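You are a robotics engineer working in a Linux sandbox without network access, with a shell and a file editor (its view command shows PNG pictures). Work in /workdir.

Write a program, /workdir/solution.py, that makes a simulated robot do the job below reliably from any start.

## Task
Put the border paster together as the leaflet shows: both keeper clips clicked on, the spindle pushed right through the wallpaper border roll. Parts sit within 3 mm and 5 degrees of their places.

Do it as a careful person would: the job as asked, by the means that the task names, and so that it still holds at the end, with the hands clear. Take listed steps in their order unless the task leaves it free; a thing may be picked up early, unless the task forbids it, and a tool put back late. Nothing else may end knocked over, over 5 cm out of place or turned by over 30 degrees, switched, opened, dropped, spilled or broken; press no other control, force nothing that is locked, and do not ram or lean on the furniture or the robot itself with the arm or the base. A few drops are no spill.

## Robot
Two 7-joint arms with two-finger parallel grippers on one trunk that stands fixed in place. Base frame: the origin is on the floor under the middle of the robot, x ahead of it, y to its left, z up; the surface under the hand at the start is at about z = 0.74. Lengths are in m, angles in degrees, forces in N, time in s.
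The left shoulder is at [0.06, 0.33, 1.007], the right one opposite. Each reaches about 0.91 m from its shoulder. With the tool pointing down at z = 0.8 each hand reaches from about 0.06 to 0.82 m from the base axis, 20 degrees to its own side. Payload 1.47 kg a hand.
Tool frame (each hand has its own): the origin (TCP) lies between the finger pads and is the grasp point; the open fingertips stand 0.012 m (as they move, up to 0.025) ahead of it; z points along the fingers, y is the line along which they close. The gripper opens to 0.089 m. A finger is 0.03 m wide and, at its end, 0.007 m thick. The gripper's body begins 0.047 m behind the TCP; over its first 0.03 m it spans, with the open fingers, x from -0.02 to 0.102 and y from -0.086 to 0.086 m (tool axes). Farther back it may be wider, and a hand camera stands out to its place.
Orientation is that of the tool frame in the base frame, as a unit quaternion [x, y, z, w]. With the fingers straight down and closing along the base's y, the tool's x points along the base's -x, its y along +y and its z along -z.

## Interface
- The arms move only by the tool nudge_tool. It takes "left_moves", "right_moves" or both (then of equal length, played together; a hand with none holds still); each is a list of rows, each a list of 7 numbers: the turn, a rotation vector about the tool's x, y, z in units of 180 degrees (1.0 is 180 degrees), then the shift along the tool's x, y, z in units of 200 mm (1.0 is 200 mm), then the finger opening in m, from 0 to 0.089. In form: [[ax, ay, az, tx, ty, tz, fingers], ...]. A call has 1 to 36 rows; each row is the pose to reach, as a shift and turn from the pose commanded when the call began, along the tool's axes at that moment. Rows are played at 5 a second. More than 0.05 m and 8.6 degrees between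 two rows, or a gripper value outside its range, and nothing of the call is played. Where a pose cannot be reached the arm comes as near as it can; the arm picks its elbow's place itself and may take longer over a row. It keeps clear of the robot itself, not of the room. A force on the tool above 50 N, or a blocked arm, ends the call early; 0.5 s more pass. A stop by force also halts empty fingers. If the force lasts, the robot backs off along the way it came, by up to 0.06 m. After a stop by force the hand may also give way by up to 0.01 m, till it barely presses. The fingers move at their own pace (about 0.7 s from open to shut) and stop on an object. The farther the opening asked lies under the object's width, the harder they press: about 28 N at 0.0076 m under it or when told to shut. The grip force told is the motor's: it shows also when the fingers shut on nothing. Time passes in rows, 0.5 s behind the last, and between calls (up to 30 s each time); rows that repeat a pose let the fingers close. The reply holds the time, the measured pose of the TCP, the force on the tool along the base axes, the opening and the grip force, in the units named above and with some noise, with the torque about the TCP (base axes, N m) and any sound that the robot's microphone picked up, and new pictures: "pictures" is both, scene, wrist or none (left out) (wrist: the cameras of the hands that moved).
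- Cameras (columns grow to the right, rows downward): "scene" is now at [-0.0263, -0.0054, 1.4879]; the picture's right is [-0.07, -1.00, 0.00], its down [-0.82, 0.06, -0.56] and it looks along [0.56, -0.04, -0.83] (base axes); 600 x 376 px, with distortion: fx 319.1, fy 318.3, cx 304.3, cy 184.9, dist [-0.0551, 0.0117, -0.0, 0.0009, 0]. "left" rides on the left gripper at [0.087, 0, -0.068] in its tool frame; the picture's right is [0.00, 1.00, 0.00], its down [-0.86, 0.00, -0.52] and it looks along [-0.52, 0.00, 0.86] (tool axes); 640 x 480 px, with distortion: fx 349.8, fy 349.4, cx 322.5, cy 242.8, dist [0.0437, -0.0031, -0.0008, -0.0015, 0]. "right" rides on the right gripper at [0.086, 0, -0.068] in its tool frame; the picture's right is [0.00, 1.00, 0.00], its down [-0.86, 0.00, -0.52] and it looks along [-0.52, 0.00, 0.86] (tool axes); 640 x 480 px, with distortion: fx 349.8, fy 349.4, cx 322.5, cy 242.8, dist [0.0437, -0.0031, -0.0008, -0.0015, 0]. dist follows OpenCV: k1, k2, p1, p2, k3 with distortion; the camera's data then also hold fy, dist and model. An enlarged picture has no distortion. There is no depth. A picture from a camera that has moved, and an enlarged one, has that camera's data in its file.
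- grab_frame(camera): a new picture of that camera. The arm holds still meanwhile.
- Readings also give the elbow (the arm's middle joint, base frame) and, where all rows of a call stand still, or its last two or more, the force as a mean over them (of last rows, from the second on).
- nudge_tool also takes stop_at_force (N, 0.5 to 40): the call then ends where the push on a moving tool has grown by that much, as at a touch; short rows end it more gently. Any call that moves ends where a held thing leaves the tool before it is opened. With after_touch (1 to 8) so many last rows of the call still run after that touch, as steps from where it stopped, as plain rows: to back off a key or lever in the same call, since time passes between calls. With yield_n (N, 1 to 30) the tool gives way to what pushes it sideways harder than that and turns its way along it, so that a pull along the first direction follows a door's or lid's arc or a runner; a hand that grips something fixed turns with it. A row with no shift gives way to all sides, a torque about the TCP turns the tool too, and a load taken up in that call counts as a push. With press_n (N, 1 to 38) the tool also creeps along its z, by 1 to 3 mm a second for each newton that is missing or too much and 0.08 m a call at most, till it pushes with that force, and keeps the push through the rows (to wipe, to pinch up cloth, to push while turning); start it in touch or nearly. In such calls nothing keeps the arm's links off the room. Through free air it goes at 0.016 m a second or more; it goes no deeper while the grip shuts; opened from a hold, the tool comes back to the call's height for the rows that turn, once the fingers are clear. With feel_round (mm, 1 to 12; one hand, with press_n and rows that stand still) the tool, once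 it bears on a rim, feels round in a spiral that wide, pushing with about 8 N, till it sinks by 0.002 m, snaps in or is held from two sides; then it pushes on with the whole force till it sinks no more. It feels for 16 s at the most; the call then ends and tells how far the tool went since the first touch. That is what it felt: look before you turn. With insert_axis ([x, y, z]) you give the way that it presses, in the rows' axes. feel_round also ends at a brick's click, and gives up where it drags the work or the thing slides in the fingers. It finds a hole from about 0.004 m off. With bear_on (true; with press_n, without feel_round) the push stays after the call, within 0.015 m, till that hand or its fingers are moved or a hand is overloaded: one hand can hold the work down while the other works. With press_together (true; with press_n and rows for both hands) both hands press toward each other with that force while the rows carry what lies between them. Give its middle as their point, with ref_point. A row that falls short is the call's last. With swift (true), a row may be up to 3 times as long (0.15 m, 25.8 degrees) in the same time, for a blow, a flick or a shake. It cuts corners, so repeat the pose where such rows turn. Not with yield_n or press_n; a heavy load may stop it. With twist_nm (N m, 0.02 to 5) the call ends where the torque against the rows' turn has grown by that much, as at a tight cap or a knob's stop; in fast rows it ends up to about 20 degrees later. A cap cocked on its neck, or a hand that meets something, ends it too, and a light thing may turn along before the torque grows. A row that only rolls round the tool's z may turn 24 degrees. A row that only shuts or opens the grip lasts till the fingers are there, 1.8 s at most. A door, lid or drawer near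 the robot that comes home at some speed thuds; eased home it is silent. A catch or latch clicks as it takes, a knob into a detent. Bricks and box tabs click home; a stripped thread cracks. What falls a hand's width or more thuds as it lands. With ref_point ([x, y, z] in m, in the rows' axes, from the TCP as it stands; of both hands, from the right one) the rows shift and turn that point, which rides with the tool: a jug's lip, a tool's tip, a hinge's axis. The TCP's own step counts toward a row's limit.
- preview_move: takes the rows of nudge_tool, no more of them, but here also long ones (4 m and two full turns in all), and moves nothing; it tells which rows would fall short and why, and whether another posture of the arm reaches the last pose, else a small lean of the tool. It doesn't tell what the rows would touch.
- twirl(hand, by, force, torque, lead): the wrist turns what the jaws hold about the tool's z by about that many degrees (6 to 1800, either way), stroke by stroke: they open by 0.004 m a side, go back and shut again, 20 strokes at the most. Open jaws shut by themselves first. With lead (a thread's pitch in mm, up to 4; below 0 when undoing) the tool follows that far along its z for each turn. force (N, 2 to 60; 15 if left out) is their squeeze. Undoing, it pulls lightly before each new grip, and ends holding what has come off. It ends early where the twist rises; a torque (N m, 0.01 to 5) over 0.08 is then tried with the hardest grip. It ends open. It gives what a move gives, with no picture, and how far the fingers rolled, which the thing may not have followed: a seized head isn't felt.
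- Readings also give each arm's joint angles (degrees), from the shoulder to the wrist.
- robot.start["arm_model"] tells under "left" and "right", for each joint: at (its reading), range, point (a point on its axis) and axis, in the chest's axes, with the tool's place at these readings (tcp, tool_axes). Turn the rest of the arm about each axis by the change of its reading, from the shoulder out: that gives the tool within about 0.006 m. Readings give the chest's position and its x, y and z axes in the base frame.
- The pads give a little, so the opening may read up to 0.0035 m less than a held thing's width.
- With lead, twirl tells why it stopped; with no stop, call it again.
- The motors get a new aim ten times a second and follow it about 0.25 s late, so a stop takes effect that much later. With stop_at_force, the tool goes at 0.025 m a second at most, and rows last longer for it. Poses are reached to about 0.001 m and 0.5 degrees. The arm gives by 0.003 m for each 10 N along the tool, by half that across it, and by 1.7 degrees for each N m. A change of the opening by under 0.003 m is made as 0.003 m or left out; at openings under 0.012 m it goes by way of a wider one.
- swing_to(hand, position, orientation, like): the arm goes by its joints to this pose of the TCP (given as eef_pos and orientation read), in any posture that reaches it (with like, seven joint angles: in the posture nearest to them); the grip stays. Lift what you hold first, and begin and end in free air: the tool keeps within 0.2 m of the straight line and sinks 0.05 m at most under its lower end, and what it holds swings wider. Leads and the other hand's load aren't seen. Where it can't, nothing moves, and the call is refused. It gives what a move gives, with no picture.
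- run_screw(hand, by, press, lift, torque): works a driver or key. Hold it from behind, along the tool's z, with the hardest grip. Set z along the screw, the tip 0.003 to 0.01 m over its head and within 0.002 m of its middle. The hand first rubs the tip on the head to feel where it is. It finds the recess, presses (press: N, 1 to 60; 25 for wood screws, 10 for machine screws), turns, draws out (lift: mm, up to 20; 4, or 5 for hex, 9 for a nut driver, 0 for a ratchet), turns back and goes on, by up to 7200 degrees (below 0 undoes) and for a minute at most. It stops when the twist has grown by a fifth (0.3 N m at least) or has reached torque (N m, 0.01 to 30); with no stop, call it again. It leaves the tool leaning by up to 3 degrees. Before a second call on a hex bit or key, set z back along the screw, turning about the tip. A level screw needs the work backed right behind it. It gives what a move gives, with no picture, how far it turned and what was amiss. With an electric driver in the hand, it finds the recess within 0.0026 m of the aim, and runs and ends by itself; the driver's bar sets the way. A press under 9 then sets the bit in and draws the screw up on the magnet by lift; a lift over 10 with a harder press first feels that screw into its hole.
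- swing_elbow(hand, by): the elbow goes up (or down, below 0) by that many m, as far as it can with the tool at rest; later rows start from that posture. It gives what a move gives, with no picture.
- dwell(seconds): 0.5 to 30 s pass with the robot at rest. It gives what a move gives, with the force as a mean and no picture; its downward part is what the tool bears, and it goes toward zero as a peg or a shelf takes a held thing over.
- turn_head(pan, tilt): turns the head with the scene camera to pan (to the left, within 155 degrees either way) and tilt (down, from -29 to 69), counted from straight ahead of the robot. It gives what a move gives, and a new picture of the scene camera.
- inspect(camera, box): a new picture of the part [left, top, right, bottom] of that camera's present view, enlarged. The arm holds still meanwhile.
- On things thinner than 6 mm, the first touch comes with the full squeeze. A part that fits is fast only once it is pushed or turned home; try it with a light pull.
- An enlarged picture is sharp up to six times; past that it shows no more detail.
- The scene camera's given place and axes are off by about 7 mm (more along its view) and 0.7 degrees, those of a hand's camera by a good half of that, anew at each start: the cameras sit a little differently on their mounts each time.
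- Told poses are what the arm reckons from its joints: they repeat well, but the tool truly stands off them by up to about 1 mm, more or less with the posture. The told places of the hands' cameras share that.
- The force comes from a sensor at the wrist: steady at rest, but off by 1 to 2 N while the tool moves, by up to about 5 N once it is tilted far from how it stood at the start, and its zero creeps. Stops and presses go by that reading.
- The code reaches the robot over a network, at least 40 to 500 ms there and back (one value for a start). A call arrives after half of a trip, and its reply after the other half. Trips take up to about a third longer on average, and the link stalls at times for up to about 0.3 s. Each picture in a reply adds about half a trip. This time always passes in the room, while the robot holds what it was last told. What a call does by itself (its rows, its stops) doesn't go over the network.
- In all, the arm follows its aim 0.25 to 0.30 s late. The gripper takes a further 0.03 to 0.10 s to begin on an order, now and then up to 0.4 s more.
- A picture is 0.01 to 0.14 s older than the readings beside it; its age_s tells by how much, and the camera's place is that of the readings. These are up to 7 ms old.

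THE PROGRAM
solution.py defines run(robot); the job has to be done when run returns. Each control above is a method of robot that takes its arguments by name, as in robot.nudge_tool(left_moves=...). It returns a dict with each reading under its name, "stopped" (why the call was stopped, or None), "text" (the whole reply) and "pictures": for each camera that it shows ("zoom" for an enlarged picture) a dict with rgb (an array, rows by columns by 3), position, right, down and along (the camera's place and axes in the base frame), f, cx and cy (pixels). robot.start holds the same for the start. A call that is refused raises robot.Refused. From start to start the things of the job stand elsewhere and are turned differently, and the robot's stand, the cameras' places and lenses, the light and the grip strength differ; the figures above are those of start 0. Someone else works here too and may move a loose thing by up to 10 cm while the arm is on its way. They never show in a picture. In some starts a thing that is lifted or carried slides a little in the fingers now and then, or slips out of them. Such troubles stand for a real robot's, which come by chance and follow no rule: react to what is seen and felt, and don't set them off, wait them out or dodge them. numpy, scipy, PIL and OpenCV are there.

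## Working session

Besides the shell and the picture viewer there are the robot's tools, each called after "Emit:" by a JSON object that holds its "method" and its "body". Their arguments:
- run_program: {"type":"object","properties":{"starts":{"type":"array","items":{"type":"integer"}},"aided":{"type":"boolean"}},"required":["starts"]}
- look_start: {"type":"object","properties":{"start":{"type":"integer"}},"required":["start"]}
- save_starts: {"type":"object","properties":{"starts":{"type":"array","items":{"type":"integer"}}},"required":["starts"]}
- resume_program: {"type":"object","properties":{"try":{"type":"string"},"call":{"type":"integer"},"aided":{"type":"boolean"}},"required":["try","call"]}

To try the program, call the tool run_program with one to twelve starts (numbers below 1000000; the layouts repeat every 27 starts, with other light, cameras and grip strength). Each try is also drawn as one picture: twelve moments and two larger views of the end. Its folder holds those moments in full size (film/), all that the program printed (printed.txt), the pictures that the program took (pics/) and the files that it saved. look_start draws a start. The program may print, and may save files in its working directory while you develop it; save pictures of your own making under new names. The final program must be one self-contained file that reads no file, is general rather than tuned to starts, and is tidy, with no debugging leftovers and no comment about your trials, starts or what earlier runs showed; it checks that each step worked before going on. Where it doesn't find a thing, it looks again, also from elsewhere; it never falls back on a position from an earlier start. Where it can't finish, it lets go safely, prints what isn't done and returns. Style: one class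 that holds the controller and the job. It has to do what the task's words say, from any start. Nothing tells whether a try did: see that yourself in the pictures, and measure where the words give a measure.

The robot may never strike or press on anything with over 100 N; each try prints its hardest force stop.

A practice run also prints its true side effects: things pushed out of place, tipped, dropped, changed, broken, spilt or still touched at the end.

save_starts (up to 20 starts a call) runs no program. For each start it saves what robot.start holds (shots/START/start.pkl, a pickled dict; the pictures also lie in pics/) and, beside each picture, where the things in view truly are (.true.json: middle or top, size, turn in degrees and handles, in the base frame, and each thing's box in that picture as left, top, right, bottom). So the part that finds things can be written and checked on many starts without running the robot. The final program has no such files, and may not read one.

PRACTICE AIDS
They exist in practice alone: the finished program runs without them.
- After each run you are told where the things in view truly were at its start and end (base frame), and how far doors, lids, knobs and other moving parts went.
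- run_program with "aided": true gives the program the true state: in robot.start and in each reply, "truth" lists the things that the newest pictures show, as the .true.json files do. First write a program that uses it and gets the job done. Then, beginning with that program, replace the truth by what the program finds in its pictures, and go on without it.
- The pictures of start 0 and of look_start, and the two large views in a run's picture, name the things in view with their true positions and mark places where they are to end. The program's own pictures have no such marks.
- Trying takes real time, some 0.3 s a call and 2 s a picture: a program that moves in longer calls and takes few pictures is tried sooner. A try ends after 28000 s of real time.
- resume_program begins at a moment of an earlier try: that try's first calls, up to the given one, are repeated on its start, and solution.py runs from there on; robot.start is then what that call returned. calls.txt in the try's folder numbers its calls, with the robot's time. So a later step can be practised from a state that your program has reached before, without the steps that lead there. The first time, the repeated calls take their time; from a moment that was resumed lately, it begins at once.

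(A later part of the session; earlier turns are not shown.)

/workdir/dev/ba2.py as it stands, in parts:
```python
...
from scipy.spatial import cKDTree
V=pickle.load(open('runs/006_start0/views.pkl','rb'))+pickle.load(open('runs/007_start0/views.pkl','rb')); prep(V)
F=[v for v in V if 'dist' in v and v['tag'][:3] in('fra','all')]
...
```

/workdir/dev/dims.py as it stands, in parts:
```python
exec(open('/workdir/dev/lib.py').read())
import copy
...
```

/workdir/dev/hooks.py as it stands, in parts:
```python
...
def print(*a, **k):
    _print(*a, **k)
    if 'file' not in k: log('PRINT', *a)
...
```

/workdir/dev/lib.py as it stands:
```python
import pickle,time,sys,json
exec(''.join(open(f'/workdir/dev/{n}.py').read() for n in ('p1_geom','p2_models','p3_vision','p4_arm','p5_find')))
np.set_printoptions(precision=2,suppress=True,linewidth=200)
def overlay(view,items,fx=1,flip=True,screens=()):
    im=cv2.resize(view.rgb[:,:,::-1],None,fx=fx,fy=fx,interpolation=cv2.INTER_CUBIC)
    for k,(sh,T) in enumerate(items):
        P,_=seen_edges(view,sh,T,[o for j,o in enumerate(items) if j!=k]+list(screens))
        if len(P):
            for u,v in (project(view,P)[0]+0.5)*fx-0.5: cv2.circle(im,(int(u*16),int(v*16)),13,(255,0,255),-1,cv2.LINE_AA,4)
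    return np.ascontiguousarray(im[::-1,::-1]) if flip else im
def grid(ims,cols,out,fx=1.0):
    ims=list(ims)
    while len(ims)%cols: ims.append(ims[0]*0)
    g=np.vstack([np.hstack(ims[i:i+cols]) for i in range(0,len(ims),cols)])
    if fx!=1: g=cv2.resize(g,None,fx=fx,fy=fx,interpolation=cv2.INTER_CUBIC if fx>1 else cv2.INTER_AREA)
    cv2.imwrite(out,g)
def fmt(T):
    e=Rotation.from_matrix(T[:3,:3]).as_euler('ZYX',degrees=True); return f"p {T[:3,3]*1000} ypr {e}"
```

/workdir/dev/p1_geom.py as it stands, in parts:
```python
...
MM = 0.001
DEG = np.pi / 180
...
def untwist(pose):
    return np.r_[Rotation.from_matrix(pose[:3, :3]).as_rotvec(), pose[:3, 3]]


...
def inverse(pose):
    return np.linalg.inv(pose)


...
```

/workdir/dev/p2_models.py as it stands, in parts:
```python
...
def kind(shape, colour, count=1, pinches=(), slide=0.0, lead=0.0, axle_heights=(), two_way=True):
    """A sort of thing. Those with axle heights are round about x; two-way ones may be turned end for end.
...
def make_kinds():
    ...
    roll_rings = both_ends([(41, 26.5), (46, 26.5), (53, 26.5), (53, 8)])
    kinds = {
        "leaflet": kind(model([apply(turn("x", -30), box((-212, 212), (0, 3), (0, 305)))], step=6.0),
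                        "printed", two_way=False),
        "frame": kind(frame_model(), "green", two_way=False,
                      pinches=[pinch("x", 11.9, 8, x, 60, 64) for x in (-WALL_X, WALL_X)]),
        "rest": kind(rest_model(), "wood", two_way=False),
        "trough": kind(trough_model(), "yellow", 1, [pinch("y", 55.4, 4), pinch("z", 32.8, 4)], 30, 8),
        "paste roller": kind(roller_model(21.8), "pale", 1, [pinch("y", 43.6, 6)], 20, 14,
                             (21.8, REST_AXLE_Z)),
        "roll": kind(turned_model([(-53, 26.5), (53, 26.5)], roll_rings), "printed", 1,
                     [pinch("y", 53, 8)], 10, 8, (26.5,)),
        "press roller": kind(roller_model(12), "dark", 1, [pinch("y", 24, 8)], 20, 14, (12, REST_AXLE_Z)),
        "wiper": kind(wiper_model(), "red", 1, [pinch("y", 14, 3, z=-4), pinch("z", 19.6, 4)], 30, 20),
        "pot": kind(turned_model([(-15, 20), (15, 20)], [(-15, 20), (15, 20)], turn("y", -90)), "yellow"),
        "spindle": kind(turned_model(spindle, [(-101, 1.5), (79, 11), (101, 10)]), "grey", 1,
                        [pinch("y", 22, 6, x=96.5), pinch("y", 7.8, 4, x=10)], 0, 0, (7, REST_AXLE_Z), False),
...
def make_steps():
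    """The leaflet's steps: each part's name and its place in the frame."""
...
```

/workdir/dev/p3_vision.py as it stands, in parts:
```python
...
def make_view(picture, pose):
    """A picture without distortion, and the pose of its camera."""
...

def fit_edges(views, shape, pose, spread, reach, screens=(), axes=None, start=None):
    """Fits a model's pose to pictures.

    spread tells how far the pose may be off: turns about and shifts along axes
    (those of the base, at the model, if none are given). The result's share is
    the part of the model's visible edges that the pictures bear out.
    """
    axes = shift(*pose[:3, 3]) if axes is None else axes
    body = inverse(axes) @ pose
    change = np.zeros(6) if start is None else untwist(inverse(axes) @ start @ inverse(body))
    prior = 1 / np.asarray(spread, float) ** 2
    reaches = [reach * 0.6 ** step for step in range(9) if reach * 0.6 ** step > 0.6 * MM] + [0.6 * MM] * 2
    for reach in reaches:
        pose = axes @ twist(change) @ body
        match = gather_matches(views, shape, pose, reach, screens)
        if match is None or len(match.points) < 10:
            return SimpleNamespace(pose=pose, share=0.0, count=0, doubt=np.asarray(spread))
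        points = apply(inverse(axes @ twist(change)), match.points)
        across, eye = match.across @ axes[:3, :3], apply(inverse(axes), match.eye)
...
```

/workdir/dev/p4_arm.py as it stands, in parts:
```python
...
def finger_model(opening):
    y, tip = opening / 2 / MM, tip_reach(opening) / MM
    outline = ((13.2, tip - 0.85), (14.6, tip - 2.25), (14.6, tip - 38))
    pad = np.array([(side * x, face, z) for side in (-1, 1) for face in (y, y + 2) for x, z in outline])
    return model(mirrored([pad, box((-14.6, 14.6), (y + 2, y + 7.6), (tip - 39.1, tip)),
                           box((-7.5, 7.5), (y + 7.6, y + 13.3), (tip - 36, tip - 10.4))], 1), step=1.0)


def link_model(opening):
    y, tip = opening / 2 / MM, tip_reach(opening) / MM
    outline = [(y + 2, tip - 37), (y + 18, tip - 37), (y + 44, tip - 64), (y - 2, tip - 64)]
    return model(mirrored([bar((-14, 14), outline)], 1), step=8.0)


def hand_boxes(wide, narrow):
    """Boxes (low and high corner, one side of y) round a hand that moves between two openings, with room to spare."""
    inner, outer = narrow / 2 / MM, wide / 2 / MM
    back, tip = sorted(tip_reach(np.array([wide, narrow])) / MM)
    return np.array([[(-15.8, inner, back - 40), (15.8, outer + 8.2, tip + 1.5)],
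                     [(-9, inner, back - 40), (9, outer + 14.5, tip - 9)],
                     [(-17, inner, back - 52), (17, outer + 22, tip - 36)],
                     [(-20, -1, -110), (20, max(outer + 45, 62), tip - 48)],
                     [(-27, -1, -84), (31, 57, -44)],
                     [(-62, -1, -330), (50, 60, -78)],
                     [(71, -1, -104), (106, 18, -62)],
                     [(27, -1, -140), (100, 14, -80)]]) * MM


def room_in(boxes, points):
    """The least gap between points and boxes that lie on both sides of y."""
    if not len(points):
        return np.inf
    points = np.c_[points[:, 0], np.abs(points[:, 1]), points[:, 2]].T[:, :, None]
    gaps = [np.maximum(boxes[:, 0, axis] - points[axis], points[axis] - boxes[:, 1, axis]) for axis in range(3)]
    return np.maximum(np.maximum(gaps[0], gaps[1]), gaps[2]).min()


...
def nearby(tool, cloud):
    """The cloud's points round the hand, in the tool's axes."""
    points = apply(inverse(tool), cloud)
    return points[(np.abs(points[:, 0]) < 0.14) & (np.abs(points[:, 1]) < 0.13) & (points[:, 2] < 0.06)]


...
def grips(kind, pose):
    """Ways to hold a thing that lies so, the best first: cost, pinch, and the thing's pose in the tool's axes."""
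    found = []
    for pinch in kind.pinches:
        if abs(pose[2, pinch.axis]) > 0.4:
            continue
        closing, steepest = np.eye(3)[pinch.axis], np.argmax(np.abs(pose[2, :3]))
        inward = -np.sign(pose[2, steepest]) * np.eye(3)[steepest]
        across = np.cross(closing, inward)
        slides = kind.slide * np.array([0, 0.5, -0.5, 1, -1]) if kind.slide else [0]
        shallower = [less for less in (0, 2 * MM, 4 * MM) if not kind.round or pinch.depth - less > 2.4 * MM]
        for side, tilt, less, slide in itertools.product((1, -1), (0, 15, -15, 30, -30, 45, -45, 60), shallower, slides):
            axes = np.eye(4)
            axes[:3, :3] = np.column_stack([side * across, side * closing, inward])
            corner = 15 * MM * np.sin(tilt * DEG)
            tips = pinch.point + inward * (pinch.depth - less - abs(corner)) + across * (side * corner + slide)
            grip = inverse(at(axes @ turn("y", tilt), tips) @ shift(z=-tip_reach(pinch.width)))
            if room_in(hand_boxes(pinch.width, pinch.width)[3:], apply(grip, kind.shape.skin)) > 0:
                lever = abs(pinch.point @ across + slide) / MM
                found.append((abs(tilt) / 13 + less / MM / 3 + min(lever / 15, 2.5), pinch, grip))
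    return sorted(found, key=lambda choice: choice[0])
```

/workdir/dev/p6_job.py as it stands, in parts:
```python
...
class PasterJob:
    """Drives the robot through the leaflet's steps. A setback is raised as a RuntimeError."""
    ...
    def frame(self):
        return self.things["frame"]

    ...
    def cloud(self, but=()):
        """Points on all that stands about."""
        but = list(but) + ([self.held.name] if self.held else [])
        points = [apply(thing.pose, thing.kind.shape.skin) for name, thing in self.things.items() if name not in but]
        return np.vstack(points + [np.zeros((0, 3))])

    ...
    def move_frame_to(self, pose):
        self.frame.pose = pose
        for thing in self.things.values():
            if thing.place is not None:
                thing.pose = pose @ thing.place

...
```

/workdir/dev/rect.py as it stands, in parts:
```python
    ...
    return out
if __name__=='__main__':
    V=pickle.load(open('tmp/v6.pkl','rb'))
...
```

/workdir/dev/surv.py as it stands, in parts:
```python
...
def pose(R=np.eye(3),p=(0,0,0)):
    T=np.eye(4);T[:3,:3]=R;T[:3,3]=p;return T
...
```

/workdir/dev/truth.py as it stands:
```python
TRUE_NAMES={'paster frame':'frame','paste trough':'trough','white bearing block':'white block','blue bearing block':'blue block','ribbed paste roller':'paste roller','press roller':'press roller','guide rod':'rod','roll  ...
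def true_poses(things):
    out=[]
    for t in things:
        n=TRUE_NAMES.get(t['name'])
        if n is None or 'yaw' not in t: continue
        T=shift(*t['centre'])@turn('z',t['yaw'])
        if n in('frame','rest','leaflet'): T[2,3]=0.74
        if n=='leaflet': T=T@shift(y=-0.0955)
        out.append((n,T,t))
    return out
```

View /workdir/runs/011_start0/film.png

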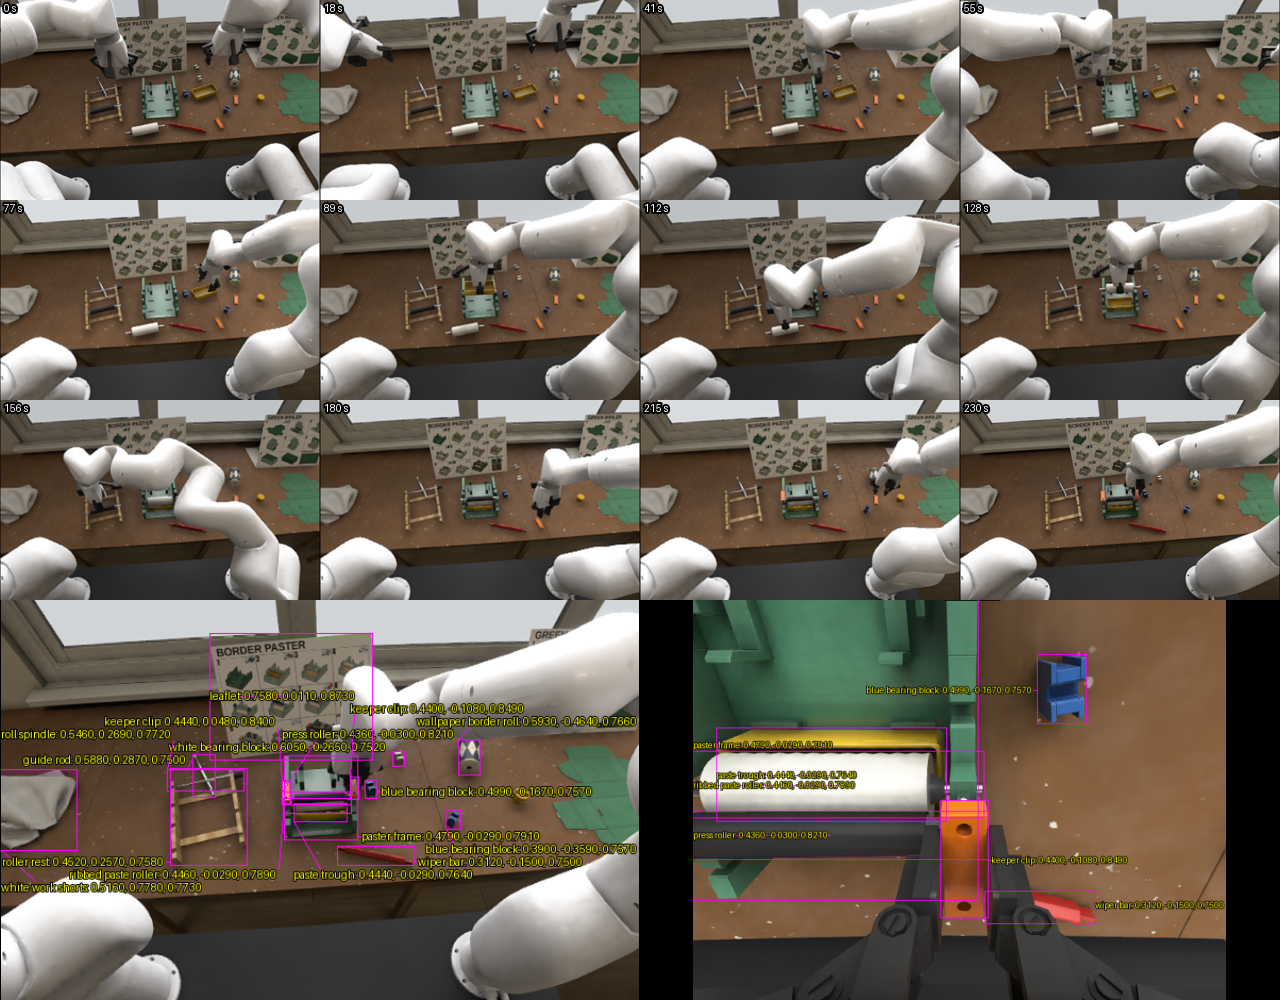

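```bash
cd /workdir; ls runs/011_start0/pics | head -60 | tr '\n' ' '; cat > dev/rv.py <<'EOF'
# helpers to reload a run's views
exec(open('/workdir/dev/lib.py').read())
import glob
from PIL import Image
exec(open('/workdir/dev/truth.py').read())
K=make_kinds()
def load_run(run):
    d=glob.glob(f'/workdir/runs/{run:03d}_*')[0] if isinstance(run,int) else '/workdir/runs/'+run
    V=pickle.load(open(d+'/views.pkl','rb'))
    pics=[p for p in sorted(glob.glob(d+'/pics/*.png')) if not p.split('/')[-1].startswith('000') and 'scene' not in p]
    out={}
    for v,p in zip(V,pics):
        v['path']=p; out[v['n']]=v
    return out
def view_of(v):
    j=json.load(open(v['path'][:-4]+'.json')); j['rgb']=np.array(Image.open(v['path']).convert('RGB'))
    view=make_view(j,v['pose']); view.tool=v['tool']; view.doubt=v['doubt']
    view.screens=[(finger_model(v['g']),v['tool']),(link_model(v['g']),v['tool'])]
    return view
def things_of(v,key='after'):
    d=v.get(key) or v['before']
    return {n:SimpleNamespace(name=n,kind=K[k],pose=p,lost=l,place=pl or None) for n,(k,p,l,pl) in d.items()}
def draw(v,key='after',fx=1.0,flip=False):
    return overlay(view_of(v),[(t.kind.shape,t.pose) for t in things_of(v,key).values() if not t.lost and t.name!='leaflet'],fx,flip)
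if __name__=='__main__' and len(sys.argv)>2 and sys.argv[0].endswith('rv.py'):
    V=load_run(int(sys.argv[1]) if sys.argv[1].isdigit() else sys.argv[1]); ims=[]
    for a in sys.argv[2:]:
        raw=a.endswith('r'); v=V[int(a.rstrip('r'))]
        im=view_of(v).rgb[:,:,::-1].copy() if raw else draw(v)
        cv2.putText(im,a,(5,20),0,0.6,(0,255,255),2); ims.append(im)
    grid(ims,min(2,len(ims)) if len(ims)<=4 else 3,'/workdir/tmp/v.png',1.0 if len(ims)<=4 else 0.8)
EOF
python3 dev/rv.py 11 109 115 90 98
```

```text
000_left.json 000_left.png 000_right.json 000_right.png 000_scene.json 000_scene.png 005_left.json 005_left.png 008_left.json 008_left.png 012_right.json 012_right.png 015_right.json 015_right.png 017_right.json 017_right.png 020_right.json 020_right.png 022_right.json 022_right.png 025_right.json 025_right.png 029_left.json 029_left.png 031_left.json 031_left.png 034_left.json 034_left.png 036_left.json 036_left.png 041_right.json 041_right.png 052_right.json 052_right.png 055_right.json 055_right.png 057_right.json 057_right.png 062_right.json 062_right.png 066_right.json 066_right.png 076_right.json 076_right.png 078_right.json 078_right.png 081_right.json 081_right.png 085_right.json 085_right.png 091_right.json 091_right.png 100_right.json 100_right.png 102_right.json 102_right.png 104_right.json 104_right.png 108_right.json 108_right.png 
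```

View /workdir/tmp/v.png

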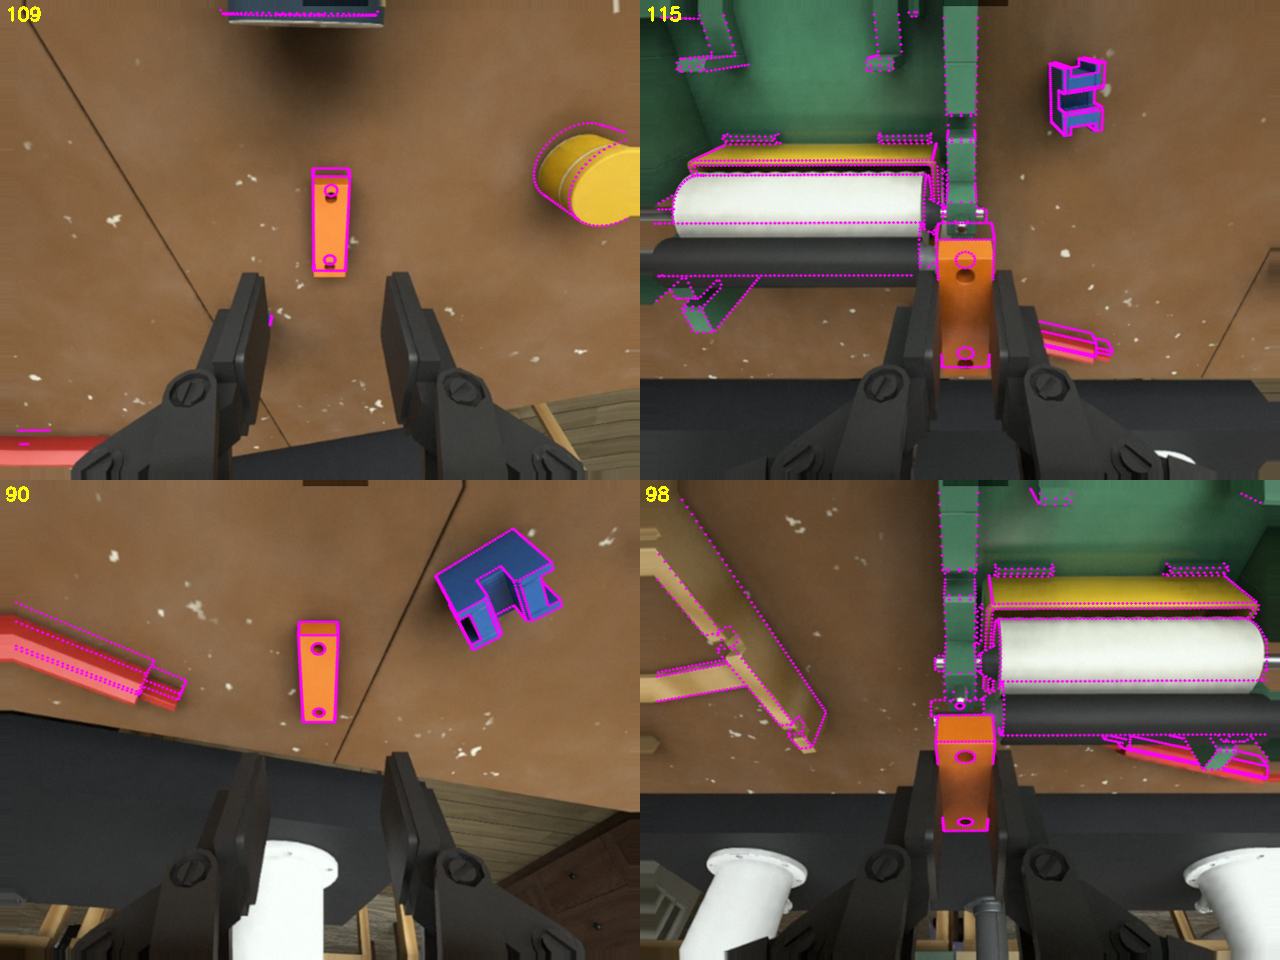

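```bash
cd /workdir; cat > dev/off.py <<'EOF'
# offline harness: a job with true poses and no robot
import pickle,time,sys,json,glob
exec(''.join(open(f'/workdir/dev/{n}.py').read() for n in ('p1_geom','p2_models','p3_vision','p4_arm','p5_find','p6_job','truth')))
np.set_printoptions(precision=2,suppress=True,linewidth=200)
def true_list(s):
    seen={}
    for f in glob.glob(f'/workdir/shots/{s}/pics/000_*.true.json'):
        j=json.load(open(f)); j=j['things'] if isinstance(j,dict) else j
        for t in j: seen[(t['name'],tuple(np.round(t.get('centre',[0]),2)))]=t
    return true_poses(list(seen.values()))
def offline(s):
    job=PasterJob(SimpleNamespace(start=pickle.load(open(f'/workdir/shots/{s}/start.pkl','rb'))))
    for n,T,_ in true_list(s):
        name=[k for k,v in job.roster.items() if v.name==n and k not in job.things][0]
        job.things[name]=SimpleNamespace(name=name,kind=job.kinds[n],pose=T,lost=False,place=None,merit=1,view=None)
    return job
EOF
cat > tmp/a.py <<'EOF'
exec(open('/workdir/dev/off.py').read())
job=offline(0)
steps=make_steps()
def put(name,place): job.things[name].place=place; job.move_frame_to(job.frame.pose)
put('trough',steps[0][1])
for name,k in (('white block 1',1),('blue block 1',4)):
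    t=job.things[name]; cloud=job.cloud([name])
    for cost,pinch,grip in grips(t.kind,t.pose)[:3]:
        tool=job.frame.pose@steps[k][1]@inverse(grip)
        B=hand_boxes(pinch.width+0.005,pinch.width)
        print(name,cost,pinch.axis,[round(room_in(B[i:i+1],nearby(tool,cloud))*1000,1) for i in range(len(B))])
    put('paste roller',steps[3][1])
EOF
python3 tmp/a.py
```

```text
white block 1 0.0 0 [np.float64(1.7), np.float64(3.6), np.float64(3.4), np.float64(-2.0), np.float64(10.0), np.float64(44.0), np.float64(43.1), np.float64(46.0)]
white block 1 0.0 0 [np.float64(1.7), np.float64(3.6), np.float64(3.4), np.float64(-2.0), np.float64(10.0), np.float64(44.0), np.float64(43.1), np.float64(46.0)]
white block 1 0.0 1 [np.float64(-5.3), np.float64(-5.0), np.float64(-8.2), np.float64(-10.7), np.float64(9.6), np.float64(43.6), np.float64(65.1), np.float64(45.6)]
blue block 1 0.0 0 [np.float64(2.4), np.float64(3.6), np.float64(9.0), np.float64(21.0), np.float64(41.7), np.float64(75.7), np.float64(59.7), np.float64(77.7)]
blue block 1 0.0 0 [np.float64(2.4), np.float64(3.6), np.float64(9.0), np.float64(21.0), np.float64(41.7), np.float64(75.7), np.float64(59.7), np.float64(77.7)]
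blue block 1 0.0 1 [np.float64(-5.3), np.float64(-7.8), np.float64(6.0), np.float64(18.0), np.float64(38.3), np.float64(72.3), np.float64(65.1), np.float64(74.3)]
```

```bash
cd /workdir; cp -r dev /workdir/tmp/dev_v1; python3 - <<'EOF'
import re
p='dev/p4_arm.py'; s=open(p).read()
old=s[s.index("    return np.array([[(-15.8, inner"):s.index("def room_in")]
new='''    return np.array([[(-15.8, inner, back - 40), (15.8, outer + 8.2, tip + 1.5)],
                     [(-9, inner, back - 40), (9, outer + 14.5, tip - 9)],
                     [(-17, inner, back - 52), (17, outer + 23, tip - 36)],
                     [(-17, inner - 1, back - 60), (17, outer + 33, tip - 43)],
                     [(-19, inner - 2, -110), (19, max(outer + 45, 58), tip - 53)],
                     [(-23, -1, -84), (27, 52, -44)],
                     [(-62, -1, -330), (50, 60, -78)],
                     [(71, -1, -104), (106, 18, -62)],
                     [(27, -1, -140), (100, 14, -80)]]) * MM


'''
s=s.replace(old,new).replace("hand_boxes(pinch.width, pinch.width)[3:]","hand_boxes(pinch.width, pinch.width)[5:]")
s=s.lstrip('\n'); open(p,'w').write('\n\n'+s)

p='dev/p3_vision.py'; s=open(p).read().strip('\n')
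s=s.replace("def fit_edges(views, shape, pose, spread, reach, screens=(), axes=None, start=None):","def fit_edges(views, shape, pose, spread, reach, screens=(), axes=None, change=np.zeros(6)):")
s=s.replace("    change = np.zeros(6) if start is None else untwist(inverse(axes) @ start @ inverse(body))\n","")
s+='''


def best_fit(views, shape, pose, spread, reach, screens, nudges, axes=None):
    """The best of fits begun at the pose and beside it, as one edge is easily taken for the next."""
    best = fit_edges(views, shape, pose, spread, reach, screens, axes)
    for nudge, side in itertools.product(nudges, (1, -1)):
        if best.share > 0.93:
            break
        fit = fit_edges(views, shape, pose, spread, reach, screens, axes, side * np.array(nudge) * ([DEG] * 3 + [MM] * 3))
        if fit.share > best.share + 0.015 and fit.count > 0.7 * best.count:
            best = fit
    return best
'''
open(p,'w').write('\n'+s)
EOF
sed -n 1,5p dev/p3_vision.py; tail -3 dev/p2_models.py | cat -A | tail -2; cat runs/011_start0/calls.txt | sed -n 97,103p; python3 -c "
import pickle; s=pickle.load(open('shots/0/start.pkl','rb')); print(s.keys()); print({k:(v if k!='rgb' else v.shape) for k,v in s['pictures']['scene'].items()})"
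```

```text
# ---------------------------------------------------------------- pictures

def make_view(picture, pose):
    """A picture without distortion, and the pose of its camera."""
            + single("wiper", WIPER_Y, WIPER_Z + 10) + single("rod", ROD_Y, ROD_Z + 4)$
            + single("roll", ROLL_Y, 43.8) + single("spindle", ROLL_Y, HOLE_Z, 5))$
97 196.9 s nudge_tool
98 197.0 s grab_frame
99 199.3 s nudge_tool
100 202.9 s nudge_tool
101 203.8 s nudge_tool
102 203.8 s grab_frame
103 206.1 s nudge_tool
dict_keys(['stopped', 'text', 'time', 'left_eef_pos', 'left_orientation', 'left_contact_force', 'left_ft_torque', 'left_opening', 'left_grip_force', 'left_joint angles', 'left_elbow', 'right_eef_pos', 'right_orientation', 'right_contact_force', 'right_ft_torque', 'right_opening', 'right_grip_force', 'right_joint angles', 'right_elbow', 'chest position', 'chest axes', 'head pan, tilt', 'pictures', 'arm_model'])
{'position': array([-0.0263, -0.0054,  1.4879]), 'right': array([-0.0706, -0.9975,  0.    ]), 'down': array([-0.8249,  0.0584, -0.5623]), 'along': array([ 0.5609, -0.0397, -0.8269]), 'f': 319.1, 'cx': 304.3, 'cy': 184.9, 'fy': 318.3, 'dist': array([-0.0551,  0.0117, -0.    ,  0.0009,  0.    ]), 'model': 'radial', 'age_s': 0.053, 'rgb': (376, 600, 3)}
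```

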